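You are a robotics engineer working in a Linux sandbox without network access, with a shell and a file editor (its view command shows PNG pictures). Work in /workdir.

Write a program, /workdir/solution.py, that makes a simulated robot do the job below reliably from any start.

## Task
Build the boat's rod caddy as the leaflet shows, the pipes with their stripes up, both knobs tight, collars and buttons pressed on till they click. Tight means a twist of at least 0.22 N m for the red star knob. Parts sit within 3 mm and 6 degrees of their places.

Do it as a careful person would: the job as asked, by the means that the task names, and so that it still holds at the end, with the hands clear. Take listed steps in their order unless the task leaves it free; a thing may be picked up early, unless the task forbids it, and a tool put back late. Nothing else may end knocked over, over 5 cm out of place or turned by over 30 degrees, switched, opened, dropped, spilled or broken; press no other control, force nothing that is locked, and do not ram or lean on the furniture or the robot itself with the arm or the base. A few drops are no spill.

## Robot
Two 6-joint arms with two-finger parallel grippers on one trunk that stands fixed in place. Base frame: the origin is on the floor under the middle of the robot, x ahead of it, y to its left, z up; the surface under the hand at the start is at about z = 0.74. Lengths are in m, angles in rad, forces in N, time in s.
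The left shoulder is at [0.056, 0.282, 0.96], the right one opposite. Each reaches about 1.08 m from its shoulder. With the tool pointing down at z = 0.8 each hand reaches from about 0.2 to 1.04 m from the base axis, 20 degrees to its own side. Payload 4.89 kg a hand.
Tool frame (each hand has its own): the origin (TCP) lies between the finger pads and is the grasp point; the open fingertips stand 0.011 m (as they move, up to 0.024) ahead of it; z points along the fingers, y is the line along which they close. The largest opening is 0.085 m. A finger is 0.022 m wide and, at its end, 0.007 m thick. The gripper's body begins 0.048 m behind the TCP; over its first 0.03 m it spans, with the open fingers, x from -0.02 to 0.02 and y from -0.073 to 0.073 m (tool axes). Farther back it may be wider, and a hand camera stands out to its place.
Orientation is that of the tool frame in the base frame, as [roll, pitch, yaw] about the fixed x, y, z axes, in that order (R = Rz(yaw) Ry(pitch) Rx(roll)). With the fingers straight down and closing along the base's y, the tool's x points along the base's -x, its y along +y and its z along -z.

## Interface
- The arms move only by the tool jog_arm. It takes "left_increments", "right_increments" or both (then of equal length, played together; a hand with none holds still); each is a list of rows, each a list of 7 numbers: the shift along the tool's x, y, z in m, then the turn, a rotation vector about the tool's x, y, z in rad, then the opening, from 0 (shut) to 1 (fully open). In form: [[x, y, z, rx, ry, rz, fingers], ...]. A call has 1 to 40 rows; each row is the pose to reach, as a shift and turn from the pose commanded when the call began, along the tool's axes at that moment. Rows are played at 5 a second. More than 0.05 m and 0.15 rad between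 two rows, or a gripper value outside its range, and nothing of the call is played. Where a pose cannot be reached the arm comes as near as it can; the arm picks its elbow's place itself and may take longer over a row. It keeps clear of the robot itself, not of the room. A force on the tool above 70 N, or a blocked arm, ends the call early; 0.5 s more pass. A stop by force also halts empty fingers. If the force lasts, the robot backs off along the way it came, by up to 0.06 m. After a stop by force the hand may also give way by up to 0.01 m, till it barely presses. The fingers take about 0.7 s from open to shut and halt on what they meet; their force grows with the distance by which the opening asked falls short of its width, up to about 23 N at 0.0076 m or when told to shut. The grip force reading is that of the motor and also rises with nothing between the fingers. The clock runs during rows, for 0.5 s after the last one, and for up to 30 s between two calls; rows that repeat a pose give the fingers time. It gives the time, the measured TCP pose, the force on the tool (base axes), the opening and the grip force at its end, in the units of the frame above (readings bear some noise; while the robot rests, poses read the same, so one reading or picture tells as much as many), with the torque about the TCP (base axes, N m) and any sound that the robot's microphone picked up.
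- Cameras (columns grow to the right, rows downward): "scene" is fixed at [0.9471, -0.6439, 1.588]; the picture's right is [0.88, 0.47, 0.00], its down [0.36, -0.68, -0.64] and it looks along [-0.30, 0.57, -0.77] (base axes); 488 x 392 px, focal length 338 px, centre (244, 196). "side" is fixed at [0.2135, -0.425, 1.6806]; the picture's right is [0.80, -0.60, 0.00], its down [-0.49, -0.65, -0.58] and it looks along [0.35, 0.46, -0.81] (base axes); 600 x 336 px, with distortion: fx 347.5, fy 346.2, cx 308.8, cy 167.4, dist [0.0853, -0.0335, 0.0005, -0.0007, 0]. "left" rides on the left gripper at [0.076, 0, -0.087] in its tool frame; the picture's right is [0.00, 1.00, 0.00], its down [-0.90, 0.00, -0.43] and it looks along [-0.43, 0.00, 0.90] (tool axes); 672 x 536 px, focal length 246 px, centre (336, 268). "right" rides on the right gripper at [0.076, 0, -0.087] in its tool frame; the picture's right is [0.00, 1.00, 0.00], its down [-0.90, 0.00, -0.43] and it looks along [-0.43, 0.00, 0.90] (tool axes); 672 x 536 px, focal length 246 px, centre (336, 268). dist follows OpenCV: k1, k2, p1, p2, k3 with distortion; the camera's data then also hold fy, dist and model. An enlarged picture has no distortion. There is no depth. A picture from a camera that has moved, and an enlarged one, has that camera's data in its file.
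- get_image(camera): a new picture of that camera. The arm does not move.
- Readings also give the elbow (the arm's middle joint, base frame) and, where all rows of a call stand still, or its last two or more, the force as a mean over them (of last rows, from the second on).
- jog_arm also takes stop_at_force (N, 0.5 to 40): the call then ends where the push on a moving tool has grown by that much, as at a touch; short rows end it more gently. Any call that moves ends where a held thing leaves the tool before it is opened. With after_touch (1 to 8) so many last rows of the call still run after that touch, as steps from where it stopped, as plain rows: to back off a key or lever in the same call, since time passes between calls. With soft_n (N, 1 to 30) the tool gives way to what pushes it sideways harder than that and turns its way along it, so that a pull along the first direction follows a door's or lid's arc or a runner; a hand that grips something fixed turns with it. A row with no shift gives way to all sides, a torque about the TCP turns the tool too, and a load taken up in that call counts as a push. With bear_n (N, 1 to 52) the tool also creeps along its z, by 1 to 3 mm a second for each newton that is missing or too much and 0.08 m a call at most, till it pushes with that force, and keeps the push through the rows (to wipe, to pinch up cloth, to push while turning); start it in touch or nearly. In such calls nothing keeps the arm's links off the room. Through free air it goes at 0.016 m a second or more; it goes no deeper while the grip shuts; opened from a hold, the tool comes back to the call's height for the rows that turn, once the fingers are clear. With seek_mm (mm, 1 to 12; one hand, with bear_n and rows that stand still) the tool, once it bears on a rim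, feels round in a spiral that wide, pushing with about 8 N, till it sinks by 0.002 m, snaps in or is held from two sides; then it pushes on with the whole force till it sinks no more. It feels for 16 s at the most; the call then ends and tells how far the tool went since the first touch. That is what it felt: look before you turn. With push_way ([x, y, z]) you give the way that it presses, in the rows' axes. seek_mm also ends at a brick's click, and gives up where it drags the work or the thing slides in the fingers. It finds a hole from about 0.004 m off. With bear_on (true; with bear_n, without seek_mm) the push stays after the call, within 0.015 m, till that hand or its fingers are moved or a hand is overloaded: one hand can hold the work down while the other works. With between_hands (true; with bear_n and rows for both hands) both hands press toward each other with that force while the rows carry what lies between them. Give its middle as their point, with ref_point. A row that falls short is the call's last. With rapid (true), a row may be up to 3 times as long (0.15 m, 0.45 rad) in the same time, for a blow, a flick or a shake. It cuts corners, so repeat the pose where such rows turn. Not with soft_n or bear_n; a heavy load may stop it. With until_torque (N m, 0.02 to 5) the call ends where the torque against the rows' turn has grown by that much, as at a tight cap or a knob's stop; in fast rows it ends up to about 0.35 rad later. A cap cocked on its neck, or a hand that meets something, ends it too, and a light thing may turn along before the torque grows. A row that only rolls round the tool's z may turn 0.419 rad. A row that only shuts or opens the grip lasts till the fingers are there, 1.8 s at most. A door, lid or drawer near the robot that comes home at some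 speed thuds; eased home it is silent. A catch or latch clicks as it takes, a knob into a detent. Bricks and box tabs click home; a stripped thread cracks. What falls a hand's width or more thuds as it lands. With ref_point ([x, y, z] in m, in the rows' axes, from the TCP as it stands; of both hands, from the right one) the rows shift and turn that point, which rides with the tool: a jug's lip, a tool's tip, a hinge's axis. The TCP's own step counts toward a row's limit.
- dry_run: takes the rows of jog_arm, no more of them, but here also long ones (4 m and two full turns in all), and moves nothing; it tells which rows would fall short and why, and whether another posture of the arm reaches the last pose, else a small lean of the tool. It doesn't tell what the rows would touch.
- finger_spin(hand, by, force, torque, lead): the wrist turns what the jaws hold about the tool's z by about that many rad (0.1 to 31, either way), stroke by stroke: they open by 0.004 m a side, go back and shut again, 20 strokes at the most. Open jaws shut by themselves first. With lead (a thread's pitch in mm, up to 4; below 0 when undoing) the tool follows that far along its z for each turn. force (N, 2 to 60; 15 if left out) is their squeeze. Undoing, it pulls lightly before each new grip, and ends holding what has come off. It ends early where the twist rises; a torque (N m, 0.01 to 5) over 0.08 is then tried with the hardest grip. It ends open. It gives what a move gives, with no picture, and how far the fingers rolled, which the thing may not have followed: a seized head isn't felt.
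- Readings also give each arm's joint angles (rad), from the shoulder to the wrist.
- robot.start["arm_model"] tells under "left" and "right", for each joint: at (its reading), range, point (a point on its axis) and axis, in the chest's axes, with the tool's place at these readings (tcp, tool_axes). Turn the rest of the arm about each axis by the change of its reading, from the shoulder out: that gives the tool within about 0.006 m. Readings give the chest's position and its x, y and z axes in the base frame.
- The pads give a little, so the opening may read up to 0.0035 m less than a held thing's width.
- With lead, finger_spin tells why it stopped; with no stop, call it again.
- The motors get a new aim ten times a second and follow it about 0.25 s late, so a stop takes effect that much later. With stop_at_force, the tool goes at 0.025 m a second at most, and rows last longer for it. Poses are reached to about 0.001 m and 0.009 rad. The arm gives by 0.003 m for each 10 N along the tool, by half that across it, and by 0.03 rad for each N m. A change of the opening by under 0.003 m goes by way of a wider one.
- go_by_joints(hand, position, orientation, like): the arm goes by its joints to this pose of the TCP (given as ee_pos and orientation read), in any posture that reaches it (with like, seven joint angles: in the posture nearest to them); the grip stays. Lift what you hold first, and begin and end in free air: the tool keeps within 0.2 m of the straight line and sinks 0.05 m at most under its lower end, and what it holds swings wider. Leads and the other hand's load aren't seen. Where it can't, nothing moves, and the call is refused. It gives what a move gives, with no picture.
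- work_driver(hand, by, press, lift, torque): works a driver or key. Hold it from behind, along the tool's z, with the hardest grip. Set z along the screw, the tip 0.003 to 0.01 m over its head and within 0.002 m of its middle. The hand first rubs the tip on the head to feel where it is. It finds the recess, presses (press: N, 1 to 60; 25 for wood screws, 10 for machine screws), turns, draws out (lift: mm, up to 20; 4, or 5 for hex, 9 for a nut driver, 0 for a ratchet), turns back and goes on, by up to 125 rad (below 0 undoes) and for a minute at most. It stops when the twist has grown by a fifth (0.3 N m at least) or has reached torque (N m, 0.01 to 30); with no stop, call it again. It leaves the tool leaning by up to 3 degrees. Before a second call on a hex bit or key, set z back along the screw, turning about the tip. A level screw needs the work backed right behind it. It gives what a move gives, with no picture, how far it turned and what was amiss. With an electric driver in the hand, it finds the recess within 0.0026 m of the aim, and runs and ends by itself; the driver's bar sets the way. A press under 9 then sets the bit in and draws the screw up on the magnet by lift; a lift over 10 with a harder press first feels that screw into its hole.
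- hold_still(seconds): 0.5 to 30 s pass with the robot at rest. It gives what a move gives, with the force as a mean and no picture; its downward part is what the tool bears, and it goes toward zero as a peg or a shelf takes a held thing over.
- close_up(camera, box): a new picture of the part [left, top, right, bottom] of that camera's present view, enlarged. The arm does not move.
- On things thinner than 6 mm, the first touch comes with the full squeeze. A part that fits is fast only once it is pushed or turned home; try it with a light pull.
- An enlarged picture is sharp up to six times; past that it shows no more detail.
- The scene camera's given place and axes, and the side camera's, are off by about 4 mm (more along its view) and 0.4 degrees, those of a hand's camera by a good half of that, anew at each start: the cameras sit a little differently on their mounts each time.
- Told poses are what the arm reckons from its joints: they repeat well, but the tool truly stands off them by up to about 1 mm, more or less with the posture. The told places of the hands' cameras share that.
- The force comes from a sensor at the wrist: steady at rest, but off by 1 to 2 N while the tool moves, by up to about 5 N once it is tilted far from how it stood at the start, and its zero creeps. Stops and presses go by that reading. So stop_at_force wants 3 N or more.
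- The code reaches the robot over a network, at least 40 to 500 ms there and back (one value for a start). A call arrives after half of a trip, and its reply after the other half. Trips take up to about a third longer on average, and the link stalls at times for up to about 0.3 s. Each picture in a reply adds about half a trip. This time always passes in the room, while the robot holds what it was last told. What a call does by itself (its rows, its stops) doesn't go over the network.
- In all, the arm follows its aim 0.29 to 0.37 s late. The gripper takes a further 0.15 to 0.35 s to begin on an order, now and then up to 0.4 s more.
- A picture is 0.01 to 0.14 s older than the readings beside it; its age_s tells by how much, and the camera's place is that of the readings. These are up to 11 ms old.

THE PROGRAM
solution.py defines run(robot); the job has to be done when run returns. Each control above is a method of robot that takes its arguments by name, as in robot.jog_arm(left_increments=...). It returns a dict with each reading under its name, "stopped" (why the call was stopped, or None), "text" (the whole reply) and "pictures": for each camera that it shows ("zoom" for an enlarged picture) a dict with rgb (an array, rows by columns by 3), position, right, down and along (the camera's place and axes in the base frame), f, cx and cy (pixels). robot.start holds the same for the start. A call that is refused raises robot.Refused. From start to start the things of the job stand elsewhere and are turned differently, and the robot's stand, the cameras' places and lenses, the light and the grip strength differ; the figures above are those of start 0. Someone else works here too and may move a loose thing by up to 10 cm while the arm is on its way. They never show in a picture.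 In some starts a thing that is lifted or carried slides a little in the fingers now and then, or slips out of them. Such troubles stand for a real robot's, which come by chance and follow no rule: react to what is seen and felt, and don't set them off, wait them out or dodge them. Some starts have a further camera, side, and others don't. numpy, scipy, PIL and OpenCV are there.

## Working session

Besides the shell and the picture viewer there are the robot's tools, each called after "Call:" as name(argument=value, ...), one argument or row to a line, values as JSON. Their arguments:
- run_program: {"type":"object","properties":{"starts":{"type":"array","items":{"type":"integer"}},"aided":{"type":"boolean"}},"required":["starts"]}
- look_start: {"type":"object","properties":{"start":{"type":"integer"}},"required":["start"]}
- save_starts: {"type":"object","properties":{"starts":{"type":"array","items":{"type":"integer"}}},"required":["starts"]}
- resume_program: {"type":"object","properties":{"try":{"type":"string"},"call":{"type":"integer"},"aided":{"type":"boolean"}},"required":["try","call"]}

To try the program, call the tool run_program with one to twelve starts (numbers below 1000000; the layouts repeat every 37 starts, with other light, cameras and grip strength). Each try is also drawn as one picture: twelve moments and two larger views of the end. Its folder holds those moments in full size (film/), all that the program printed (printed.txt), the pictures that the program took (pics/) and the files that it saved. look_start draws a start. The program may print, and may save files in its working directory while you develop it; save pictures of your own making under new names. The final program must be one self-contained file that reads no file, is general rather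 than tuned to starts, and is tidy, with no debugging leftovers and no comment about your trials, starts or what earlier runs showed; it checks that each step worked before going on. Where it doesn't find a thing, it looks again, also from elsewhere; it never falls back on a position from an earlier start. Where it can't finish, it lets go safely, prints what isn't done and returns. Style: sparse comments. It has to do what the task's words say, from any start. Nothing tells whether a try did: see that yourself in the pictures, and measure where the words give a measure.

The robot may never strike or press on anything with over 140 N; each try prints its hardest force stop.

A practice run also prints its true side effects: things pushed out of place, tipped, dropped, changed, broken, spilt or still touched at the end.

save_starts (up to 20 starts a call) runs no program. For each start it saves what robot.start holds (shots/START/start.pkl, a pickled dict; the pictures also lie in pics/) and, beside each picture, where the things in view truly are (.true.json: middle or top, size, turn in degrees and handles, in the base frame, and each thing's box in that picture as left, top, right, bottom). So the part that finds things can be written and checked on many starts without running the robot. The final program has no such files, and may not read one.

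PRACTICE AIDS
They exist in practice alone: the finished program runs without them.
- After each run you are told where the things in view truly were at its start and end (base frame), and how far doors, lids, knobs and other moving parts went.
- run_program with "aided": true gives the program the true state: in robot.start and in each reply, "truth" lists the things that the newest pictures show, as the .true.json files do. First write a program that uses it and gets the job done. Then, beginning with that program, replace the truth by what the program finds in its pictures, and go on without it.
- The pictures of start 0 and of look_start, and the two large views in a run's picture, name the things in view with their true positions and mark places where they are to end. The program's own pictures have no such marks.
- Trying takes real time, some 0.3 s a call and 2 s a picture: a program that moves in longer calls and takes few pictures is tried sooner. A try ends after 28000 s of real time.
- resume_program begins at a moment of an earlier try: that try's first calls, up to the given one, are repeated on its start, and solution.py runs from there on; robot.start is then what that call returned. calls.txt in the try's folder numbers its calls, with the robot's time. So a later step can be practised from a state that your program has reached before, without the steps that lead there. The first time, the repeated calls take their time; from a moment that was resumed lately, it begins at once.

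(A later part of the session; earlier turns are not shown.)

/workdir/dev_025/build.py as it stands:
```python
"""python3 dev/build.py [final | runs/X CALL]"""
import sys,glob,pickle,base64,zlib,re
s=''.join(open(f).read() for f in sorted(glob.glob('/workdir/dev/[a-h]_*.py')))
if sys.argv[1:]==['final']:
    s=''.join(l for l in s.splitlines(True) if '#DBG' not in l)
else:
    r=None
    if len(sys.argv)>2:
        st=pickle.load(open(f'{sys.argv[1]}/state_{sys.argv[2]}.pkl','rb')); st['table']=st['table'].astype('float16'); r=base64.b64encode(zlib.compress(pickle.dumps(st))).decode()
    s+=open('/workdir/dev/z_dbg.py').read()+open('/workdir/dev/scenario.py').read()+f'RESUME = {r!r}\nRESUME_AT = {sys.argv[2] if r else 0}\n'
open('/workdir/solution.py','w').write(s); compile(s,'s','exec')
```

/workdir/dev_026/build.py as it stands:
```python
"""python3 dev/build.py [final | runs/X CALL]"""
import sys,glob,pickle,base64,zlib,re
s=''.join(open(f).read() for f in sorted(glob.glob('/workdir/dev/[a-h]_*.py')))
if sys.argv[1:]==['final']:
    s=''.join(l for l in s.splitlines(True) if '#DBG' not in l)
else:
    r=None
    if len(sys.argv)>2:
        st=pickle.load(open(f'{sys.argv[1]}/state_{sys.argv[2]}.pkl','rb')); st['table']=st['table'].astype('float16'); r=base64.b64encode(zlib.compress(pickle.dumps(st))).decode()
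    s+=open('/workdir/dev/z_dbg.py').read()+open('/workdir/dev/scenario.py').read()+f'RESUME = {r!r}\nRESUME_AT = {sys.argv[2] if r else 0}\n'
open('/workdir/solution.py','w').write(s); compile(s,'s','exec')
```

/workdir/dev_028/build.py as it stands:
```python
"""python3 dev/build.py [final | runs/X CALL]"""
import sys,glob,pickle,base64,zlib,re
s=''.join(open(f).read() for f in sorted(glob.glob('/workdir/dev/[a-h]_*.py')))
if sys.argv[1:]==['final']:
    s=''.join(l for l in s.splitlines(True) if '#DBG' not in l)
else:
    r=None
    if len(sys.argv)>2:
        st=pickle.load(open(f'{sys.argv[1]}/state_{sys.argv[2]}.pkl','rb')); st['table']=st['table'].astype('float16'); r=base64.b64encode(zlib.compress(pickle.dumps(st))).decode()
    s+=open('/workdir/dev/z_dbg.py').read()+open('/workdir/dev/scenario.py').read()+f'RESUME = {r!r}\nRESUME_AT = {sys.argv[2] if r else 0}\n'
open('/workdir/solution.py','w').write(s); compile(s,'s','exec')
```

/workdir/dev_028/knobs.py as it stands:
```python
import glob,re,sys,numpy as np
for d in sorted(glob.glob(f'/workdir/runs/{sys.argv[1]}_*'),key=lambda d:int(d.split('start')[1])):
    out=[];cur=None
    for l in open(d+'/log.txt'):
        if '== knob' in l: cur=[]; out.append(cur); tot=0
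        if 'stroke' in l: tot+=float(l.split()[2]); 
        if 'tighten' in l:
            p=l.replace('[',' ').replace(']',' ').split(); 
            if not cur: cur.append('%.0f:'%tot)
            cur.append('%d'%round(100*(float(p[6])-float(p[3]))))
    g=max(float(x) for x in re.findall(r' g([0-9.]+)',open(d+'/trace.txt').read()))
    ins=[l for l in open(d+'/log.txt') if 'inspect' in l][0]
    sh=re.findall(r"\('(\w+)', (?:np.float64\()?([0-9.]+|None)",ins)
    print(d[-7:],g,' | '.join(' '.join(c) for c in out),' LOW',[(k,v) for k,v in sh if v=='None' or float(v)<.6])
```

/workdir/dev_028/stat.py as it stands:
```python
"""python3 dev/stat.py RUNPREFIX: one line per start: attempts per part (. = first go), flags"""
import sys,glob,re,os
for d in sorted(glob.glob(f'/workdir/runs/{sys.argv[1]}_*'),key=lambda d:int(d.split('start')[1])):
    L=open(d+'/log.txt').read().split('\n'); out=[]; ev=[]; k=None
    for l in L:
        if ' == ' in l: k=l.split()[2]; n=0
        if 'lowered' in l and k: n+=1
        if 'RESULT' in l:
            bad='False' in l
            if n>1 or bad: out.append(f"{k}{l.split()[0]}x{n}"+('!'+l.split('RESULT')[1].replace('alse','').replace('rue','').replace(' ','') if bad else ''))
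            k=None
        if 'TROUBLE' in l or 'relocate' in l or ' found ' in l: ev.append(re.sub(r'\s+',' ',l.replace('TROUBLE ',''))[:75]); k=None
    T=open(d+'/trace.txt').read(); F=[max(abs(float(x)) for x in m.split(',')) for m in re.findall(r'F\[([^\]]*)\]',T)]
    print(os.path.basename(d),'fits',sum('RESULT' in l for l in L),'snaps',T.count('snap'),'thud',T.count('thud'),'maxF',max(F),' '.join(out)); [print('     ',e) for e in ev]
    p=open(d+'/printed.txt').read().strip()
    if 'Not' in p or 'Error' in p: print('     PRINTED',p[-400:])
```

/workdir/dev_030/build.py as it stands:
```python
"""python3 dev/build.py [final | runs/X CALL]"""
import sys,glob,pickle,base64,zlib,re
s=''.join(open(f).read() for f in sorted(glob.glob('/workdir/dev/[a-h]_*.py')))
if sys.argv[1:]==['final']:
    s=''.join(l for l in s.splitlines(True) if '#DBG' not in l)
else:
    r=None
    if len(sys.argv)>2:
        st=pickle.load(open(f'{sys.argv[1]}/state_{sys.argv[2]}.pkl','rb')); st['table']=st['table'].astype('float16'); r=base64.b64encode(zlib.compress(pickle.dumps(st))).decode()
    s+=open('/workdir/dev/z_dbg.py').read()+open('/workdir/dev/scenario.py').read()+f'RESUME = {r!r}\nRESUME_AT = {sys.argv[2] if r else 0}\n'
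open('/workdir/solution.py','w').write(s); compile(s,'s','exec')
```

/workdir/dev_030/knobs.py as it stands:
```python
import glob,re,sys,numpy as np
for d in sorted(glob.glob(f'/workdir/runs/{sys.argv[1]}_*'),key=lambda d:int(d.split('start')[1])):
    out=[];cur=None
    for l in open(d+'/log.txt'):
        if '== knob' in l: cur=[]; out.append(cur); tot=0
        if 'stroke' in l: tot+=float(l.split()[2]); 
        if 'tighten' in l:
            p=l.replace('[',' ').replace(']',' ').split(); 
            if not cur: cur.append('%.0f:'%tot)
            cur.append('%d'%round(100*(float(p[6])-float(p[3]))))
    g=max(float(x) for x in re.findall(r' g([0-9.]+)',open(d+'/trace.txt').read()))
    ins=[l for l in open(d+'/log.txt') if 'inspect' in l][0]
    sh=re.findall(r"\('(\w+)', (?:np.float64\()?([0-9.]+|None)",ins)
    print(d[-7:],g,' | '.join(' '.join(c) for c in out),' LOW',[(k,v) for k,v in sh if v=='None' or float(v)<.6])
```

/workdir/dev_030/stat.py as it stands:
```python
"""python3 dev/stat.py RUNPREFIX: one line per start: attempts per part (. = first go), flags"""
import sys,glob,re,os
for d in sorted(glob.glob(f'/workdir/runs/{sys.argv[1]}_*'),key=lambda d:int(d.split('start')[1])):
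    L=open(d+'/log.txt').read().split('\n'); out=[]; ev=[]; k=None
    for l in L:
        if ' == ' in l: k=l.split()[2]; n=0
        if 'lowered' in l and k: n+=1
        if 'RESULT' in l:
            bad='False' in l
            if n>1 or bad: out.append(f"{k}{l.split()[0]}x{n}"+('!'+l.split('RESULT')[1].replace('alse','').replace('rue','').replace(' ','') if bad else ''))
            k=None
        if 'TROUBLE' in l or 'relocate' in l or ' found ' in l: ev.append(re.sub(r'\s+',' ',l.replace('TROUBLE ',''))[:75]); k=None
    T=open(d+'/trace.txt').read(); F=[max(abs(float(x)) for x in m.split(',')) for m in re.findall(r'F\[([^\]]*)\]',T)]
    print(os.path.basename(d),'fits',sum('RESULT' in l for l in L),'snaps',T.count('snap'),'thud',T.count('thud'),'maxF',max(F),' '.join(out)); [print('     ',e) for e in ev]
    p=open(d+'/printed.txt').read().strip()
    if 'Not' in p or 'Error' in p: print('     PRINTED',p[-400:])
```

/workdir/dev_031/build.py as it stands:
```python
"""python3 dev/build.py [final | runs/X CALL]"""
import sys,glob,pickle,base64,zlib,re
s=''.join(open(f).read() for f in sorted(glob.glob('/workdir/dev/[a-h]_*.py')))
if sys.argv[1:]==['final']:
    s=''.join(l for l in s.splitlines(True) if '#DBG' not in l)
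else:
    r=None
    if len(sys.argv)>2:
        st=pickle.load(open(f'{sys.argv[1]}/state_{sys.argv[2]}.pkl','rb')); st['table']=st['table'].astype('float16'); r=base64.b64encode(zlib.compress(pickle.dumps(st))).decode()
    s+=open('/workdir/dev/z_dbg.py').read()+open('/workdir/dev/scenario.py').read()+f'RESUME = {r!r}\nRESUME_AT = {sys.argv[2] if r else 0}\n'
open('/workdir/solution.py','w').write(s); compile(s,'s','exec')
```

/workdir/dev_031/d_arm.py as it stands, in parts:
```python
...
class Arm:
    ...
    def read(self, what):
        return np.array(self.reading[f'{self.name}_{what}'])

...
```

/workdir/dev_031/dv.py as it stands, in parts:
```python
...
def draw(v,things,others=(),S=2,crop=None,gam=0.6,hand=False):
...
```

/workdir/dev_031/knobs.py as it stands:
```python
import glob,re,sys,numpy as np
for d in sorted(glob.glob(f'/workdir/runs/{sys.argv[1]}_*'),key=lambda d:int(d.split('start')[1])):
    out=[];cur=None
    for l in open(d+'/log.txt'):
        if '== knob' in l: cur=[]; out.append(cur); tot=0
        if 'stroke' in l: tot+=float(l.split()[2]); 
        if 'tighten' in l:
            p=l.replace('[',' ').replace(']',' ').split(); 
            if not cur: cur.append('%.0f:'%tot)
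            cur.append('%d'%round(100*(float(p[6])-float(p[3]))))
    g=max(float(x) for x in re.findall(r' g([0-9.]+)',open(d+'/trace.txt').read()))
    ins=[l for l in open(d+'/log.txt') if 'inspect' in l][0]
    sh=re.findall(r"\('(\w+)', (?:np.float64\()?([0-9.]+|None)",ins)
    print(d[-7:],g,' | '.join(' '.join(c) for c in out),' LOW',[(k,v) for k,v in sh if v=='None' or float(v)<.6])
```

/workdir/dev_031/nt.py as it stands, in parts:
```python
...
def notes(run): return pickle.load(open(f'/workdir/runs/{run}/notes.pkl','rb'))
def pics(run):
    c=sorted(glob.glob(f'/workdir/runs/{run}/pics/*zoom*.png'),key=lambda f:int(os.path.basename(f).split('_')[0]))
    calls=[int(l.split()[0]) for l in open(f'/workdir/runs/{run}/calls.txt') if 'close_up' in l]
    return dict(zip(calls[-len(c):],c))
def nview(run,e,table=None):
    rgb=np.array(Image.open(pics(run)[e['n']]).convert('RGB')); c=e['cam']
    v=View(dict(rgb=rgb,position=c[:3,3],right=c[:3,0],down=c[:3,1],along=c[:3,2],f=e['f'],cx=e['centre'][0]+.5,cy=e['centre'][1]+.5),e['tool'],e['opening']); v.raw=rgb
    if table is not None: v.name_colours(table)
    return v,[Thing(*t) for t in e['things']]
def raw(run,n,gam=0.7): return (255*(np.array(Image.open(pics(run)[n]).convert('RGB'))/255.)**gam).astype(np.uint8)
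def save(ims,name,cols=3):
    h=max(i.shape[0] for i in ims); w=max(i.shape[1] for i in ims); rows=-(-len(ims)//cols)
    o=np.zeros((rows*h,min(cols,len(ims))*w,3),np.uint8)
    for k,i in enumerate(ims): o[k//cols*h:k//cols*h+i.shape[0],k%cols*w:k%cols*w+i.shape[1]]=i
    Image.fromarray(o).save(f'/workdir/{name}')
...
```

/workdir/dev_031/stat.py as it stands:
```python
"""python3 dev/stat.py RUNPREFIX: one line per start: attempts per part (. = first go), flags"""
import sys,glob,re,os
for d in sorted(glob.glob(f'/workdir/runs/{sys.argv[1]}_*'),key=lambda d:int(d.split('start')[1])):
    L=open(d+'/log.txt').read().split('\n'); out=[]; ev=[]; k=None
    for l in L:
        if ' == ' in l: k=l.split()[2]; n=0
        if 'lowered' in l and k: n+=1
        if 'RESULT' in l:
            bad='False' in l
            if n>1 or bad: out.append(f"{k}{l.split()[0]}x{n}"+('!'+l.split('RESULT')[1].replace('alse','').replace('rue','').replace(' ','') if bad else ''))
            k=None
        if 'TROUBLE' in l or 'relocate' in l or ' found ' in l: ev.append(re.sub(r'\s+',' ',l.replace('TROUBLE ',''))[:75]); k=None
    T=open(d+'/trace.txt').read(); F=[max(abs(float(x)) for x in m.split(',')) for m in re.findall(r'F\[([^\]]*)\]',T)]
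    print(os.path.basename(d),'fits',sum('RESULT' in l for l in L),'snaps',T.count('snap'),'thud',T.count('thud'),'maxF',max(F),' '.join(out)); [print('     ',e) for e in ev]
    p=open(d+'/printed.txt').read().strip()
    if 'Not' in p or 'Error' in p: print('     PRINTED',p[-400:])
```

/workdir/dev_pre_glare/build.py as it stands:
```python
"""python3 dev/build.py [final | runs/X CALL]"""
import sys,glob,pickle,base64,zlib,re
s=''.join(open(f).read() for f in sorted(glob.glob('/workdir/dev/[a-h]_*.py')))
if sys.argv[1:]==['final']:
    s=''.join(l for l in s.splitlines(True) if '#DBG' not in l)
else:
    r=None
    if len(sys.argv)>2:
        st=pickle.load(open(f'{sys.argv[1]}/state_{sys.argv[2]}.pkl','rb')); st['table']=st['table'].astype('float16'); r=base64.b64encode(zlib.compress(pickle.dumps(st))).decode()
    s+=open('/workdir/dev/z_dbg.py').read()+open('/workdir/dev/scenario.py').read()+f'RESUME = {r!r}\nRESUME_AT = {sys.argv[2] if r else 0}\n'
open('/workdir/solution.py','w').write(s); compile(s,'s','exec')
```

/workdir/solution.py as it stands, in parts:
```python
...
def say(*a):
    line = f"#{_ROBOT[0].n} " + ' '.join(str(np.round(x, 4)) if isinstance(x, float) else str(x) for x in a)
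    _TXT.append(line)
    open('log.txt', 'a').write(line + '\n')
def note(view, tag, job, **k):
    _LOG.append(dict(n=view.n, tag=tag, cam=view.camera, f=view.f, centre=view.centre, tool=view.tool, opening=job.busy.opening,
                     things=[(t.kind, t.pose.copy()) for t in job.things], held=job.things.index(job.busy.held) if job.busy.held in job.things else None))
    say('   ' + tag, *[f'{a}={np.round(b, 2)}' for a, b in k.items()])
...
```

```bash
cd /workdir && python3 dev/stat.py 031; python3 dev/knobs.py 031 | cut -c1-150; grep -h "held thing left" runs/031_*/trace.txt | sed -E 's/.*-> (\[[^]]*\]).*(row [0-9]+).*/\1 \2/' | tr '\n' ';'
```

```text
031_start28 fits 19 snaps 6 thud 1 maxF 18.6 
      #50 moved
      #85 the button left the fingers
      #98 other way up button
      #98 relocate button 0.3 1.0 [0.95 0.23] [0.94 0.21] left 2.5028
      #136 moved
      #149 moved
      #329 relocate knob 1.0 1.0 [ 0.94 -0.01] [0.62 0.28] right 1.3266
      #338 the knob left the fingers
031_start29 fits 19 snaps 6 thud 1 maxF 7.6 
      #37 moved
      #217 the knob left the fingers
031_start48 fits 19 snaps 6 thud 0 maxF 23.3 
      #155 relocate post 1.0 1.0 [1.01 0.05] [0.81 0.47] left 2.0054
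      #363 the lure left the fingers
      #440 the fingers met something on the way to the collar
031_start57 fits 19 snaps 6 thud 0 maxF 24.3 
      #82 moved
      #163 relocate post 1.0 1.0 [ 1.05 -0.03] [ 0.74 -0.08] right 3.4969
031_start62 fits 19 snaps 6 thud 0 maxF 25.1 
031_start75 fits 19 snaps 6 thud 0 maxF 25.7 
      #31 moved
      #76 relocate post 1.0 1.0 [0.63 0.03] [0.58 0.24] right 1.9364
      #116 moved
      #165 moved
      #236 the yoke left the fingers
      #413 the lure left the fingers
      #422 relocate lure 0.1 1.0 [ 0.81 -0.22] [ 0.78 -0.24] right 2.7436
031_start81 fits 19 snaps 6 thud 0 maxF 21.2 pipe#401x2
031_start86 fits 19 snaps 6 thud 0 maxF 17.5 
start28 25.6 38: 19 16 7 21 34 | 38: 23 23 35  LOW [('cup', 'None'), ('cup', 'None'), ('cup', 'None')]
start29 27.5  | 38: 7 14 17 22 20 14 27 39 | 39: 15 26 26 17 5 35  LOW [('cup', 'None'), ('cup', 'None'), ('cup', 'None')]
start48 28.4 38: 25 36 | 38: 7 11 16 17 24 24 9 33  LOW [('cup', 'None'), ('cup', 'None'), ('cup', 'None')]
start57 27.4 38: 18 26 23 40 | 38: 8 6 13 16 25 33  LOW [('cup', 'None'), ('cup', 'None'), ('cup', 'None')]
start62 37.5 38: 15 26 31 39 | 38: 22 22 42  LOW [('cup', 'None'), ('cup', 'None'), ('cup', 'None')]
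start75 26.7 38: 21 13 32 32 47 | 38: 22 30 39  LOW [('cup', 'None'), ('cup', 'None'), ('cup', 'None')]
start81 28.6 38: 15 21 25 35 | 38: 13 8 21 24 31 40  LOW [('cup', 'None'), ('cup', 'None'), ('cup', 'None')]
start86 44.5 38: 10 10 18 20 23 30 37 | 38: 29 38  LOW [('cup', 'None'), ('cup', 'None'), ('cup', 'None')]
[904.2 184.4 806.6] row 9;[781.6 127.7 912. ] row 16;[690.5 -80.8 924.7] row 16;[738.9  25.1 972.1] row 13;[840.2 144.8 837.6] row 12;[ 766.8 -180.2  967.2] row 11;
```

```bash
cd /workdir && awk -F'[# ]' '$2>=425 && $2<=462' runs/031_start48/log.txt | cut -c1-170 | grep -v best_of; sed -n 434,442p runs/031_start48/trace.txt | cut -c1-260; cat > /tmp/v.py <<'E'
exec(open('/workdir/dev/nt.py').read())
run='031_start48'; N=[e for e in notes(run) if 430<=e['n']<=462]; print([(e['n'],e.get('tag',e.get('name'))) for e in N])
P=pics(run); ns=[n for n in P if 430<=n<=462]; print(ns)
es=[e for e in N if e['n'] in P][:1]
ims=[]
for e in es:
    v,T=nview(run,e); ims.append(np.array(draw(v,[t for t in T if t.kind=='collar'],T,S=1)))
ims+=[raw(run,n) for n in ns if n>=440][:1]
save(ims,'tmp_48.png',2)
E
python3 /tmp/v.py
```

```text
#427    caddy q=0.94 d=[0.36 0.21 0.53 0.   0.   0.  ]
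#427       stage 0.7543
#427    held q=0.75 d=[ 0.18 -0.69  0.83  0.    0.   -0.  ]
#430    settled [ 0.45  0.51 -0.19  3.27 -5.   -1.07]
#431    lowered 2.5 [-1.3 -2.   3.9] [ 0.26 -0.04 -0.03] False False
#434    caddy q=0.98 d=[-0.16 -0.    0.49  0.    0.    0.66]
#434    seated q=0.86 d=[ 0.53 -0.25  1.17]
#434    RESULT True True
#434 checkpoint t 1067.9
#434 == collar -25 left cost 3.98 [ 0.74  0.51  0.77  1.57 -0.42 -0.  ] [ 1.05 -0.42  0.  ]
#438    support collar 1.0 [60. -1. -1.]
#438    above q=1.0 d=[-0.06 -0.77  0.    0.    0.    0.  ]
#440 TROUBLE the fingers met something on the way to the collar
#449    caddy q=0.86 d=[-0.03  0.35  0.17  0.    0.    1.98]
#449 gone collar [0.74 0.51 0.74]
#449 lacking {}
#449 checkpoint t 1099.1
#449 == collar 125 left cost 3.97 [0.71 0.41 0.77 0.   0.42 0.  ] [-1.05  0.42 -0.  ]
#453    support collar 1.0 [ 46.  -13.5  -1. ]
#453    above q=0.79 d=[0.21 0.19 0.   0.   0.   0.  ]
#456    gripped 0.0547 28.1 [-0.47 -0.33  0.23  1.76 -0.12  0.37]
#459    caddy q=0.94 d=[ 0.03 -0.14  0.38  0.    0.   -2.38]
#459       stage 0.7366
#459       stage 0.4258
#459       stage 0.3894
#459       stage 0.5088
#459    held q=0.74 d=[-0.88  1.52  0.09  0.   -0.   -0.  ]
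#462    settled [ 0.26 -0.29 -0.19  1.45 -2.    1.  ]
434 tNone close_up l {'camera': 'left'} 
435 t1072.8 jog_arm l  n13 [-307.63   85.99  153.48   -0.      0.84   -0.     66.6 ] -> [735.2 508.9 955. ] F[0.6, 1.7, -0.5] M[-0.27, 0.11, 0.0] w0.0673 g0.0 
436 tNone close_up l {'camera': 'left'} 
437 t1079.8 jog_arm l {'stop_at_force': 6} n28 [-53.28   0.   119.67   0.     0.     0.    66.6 ] -> [735.  509.2 824. ] F[0.9, 1.7, -0.8] M[-0.28, 0.14, -0.03] w0.0673 g0.0 
438 tNone close_up l {'camera': 'left'} 
439 t1081.5 jog_arm l  n2 [-0.24  0.01 -0.1   0.    0.   -0.   66.6 ] -> [734.9 509.3 824.1] F[0.9, 1.3, -1.2] M[-0.24, 0.12, -0.05] w0.0673 g0.1 
440 t1084.3 jog_arm l {'stop_at_force': 6} n12 [-21.92  -0.    49.22   0.    -0.     0.    66.6 ] -> [736.2 509.7 783.9] F[1.2, 1.4, -1.1] M[-0.25, 0.16, -0.05] w0.0673 g0.1 stopped in row 11 (left hand): the force on the tool changed by as much as was asked; 
441 t1085.5 jog_arm l  n2 [-0.   0.   0.  -0.   0.   0.  67.3] -> [735.2 509.1 784.1] F[0.9, 1.8, -1.0] M[-0.29, 0.13, -0.04] w0.0673 g0.2 
442 t1086.9 jog_arm l  n3 [ 33.2   -0.26 -72.78   0.    -0.     0.    67.3 ] -> [734.7 508.8 864.4] F[0.7, 1.4, -1.2] M[-0.27, 0.12, -0.05] w0.0673 g0.1 
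[(434, 'caddy'), (434, 'seated'), (438, 'above'), (449, 'caddy'), (453, 'above'), (459, 'caddy'), (459, 'held')]
[434, 436, 438, 443, 445, 447, 449, 451, 453, 459]
```

View /workdir/tmp_48.png

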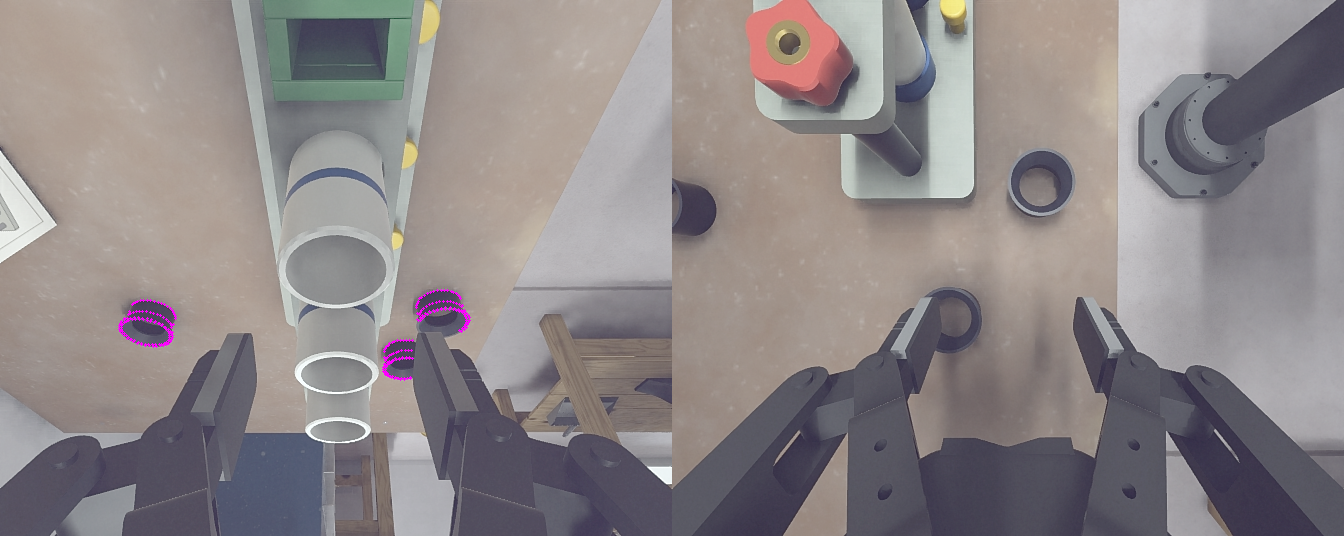

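```bash
cd /workdir && python3 dev/build.py final && cp solution.py dev/final_032.py && diff dev/final_029.py solution.py; awk 'length>120' solution.py | wc -l; grep -c "DBG\|say(\|note(\|truth\|pickle" solution.py; python3 -m pyflakes solution.py 2>&1 | head -3; ls runs | grep -E "start(3[0-6]|504|619|731)$"
```

```text
702a703
> CARRY_STRIDE = 0.026
934,942c935,951
<         """The way, with as much of its first stretch across as is free brought down near the table."""
<         start, first, second = way[:3]
<         options = itertools.product(np.arange(start[2] + 0.02, first[2] - 0.03, 0.02), np.arange(0.3, 0.95, 0.1))
<         for level, share in sorted(options, key=lambda option: (option[0] - first[2]) * option[1]):
<             climb = first + (second - first) * share
<             low = [raised(point, level - point[2]) for point in (first, climb)] + [climb]
<             if self.is_free(low, things, self.opening, load, MARGINS[0]):
<                 return [start, *low, *way[2:]]
<         return way
---
>         """The way, bent bit by bit so that the load stays as near to the table as there is room for."""
>         def exposure(way):
>             steps, heights = abs(np.diff(way, axis=0)), way[:, 2] - way[:, 2].min() + 0.04
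>             rows = np.maximum(np.linalg.norm(steps[:, :3], axis=1) / CARRY_STRIDE, steps[:, 3] / 0.14)
>             return rows @ (heights[1:] + heights[:-1]) ** 2
> 
>         middle = way[2:-2] or [way[1] + (way[-2] - way[1]) * share for share in (0.3, 0.7)]
>         way, dice = np.array([*way[:2], *middle, *way[-2:]]), np.random.default_rng(0)
>         freedom, least = np.zeros(way.shape), np.tile(way.min(0), (6, 1))
>         freedom[1:5, 2], freedom[2:4, :4], least[[1, 4], 2] = 1, (1, 1, 1, 8), way[[0, 5], 2]
>         most = way.max(0) + [0.1, 0, 0, 0, 0, 0]
>         for size in np.geomspace(0.08, 0.015, 500):
>             step = size * freedom * dice.normal(size=way.shape) * (dice.random((6, 1)) < 0.4)
>             other = np.clip(way + step, least, most)
>             if exposure(other) < exposure(way) and self.is_free(other[1:-1], things, self.opening, load, MARGINS[0]):
>                 way = other
>         return list(way)
956c965
<         poses = list(poses_of(legs(way, 0.026 if self.held else 0.045)))
---
>         poses = list(poses_of(legs(way, CARRY_STRIDE if self.held else 0.045)))
1097,1098c1106,1107
< def has_way(plan, place, things):
<     """Whether the part can be carried as planned."""
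---
> def way_of(plan, place, things):
>     """The waypoints by which the part can be carried as planned, if there are any."""
1103c1112,1136
<     return plan.arm.route(start, goal, others, plan.hold.width, load) is not None
---
>     return plan.arm.route(start, goal, others, plan.hold.width, load)
> 
> 
> def lowest_carry(plan, place, things):
>     """The plan with the hand coming from such sides, at both ends, that the part's way is short and low."""
>     arm, part, hold = plan.arm, plan.part, plan.hold
>     if part.pose[2, 2] < 0.999 or part.kind == 'yoke':
>         return plan
>     turns, others = like_turns(part.kind), [thing for thing in things if thing is not part]
>     starts = np.array([spun(part.pose, turn) @ hold.tool for turn in turns])
>     goals = np.array(place.poses) @ hold.tool
>     costs = (awkwardness(arm, starts, 0.06, things, hold.gape)[:, None]
>              + awkwardness(arm, goals, place.drop + HOVER, others, hold.width + 0.009))
>     first, last = posture(arm.hub, starts)[1][:, None], posture(arm.hub, goals)[1]
>     costs += 0.1 * abs(first - last)
>     best, limit = (np.inf, plan), costs.min() + 0.6
>     while costs.min() < min(limit, best[0]):
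>         i, j = np.unravel_index(np.argmin(costs), costs.shape)
>         option = plan._replace(hold=hold._replace(turn=turns[i]), goal=place.poses[j])
>         if way := way_of(option, place, things):
>             cost = costs[i, j] + 6 * (way[2][2] - way[-1][2])
>             if cost < best[0]:
>                 best = cost, option
>         costs[(abs(first - first[i]) < 0.6) & (abs(last - last[j]) < 0.6)] = np.inf
>     return best[1]
1290c1323
<         self.troubles = self.surprises = 0
---
>         self.troubles = self.surprises = self.doubts = 0
1302c1335
<             if has_way(plan, place, things):
---
>             if way_of(plan, place, things):
1440,1441c1473,1476
<         if part.kind not in ('post', 'yoke') and (turned := rests_otherwise(view, part, self.things, quality)):
<             part.pose = turned.pose
---
>         # Where the looks keep contradicting each other, standing is the likelier way.
>         unsure = part.kind not in ('post', 'yoke') and self.doubts < (2 if stands(part) else 5)
>         if unsure and (turned := rests_otherwise(view, part, self.things, quality)):
>             part.pose, self.doubts = turned.pose, self.doubts + 1
1454c1489
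<         arm.held, arm.width, self.surprises = part, arm.opening, 0
---
>         arm.held, arm.width, self.surprises, self.doubts = part, arm.opening, 0, 0
1652c1687
<             return self.fit(slot, plan)
---
>             return self.fit(slot, lowest_carry(plan, self.place_of(slot), self.things))
0
0
python3.13: No module named pyflakes
```

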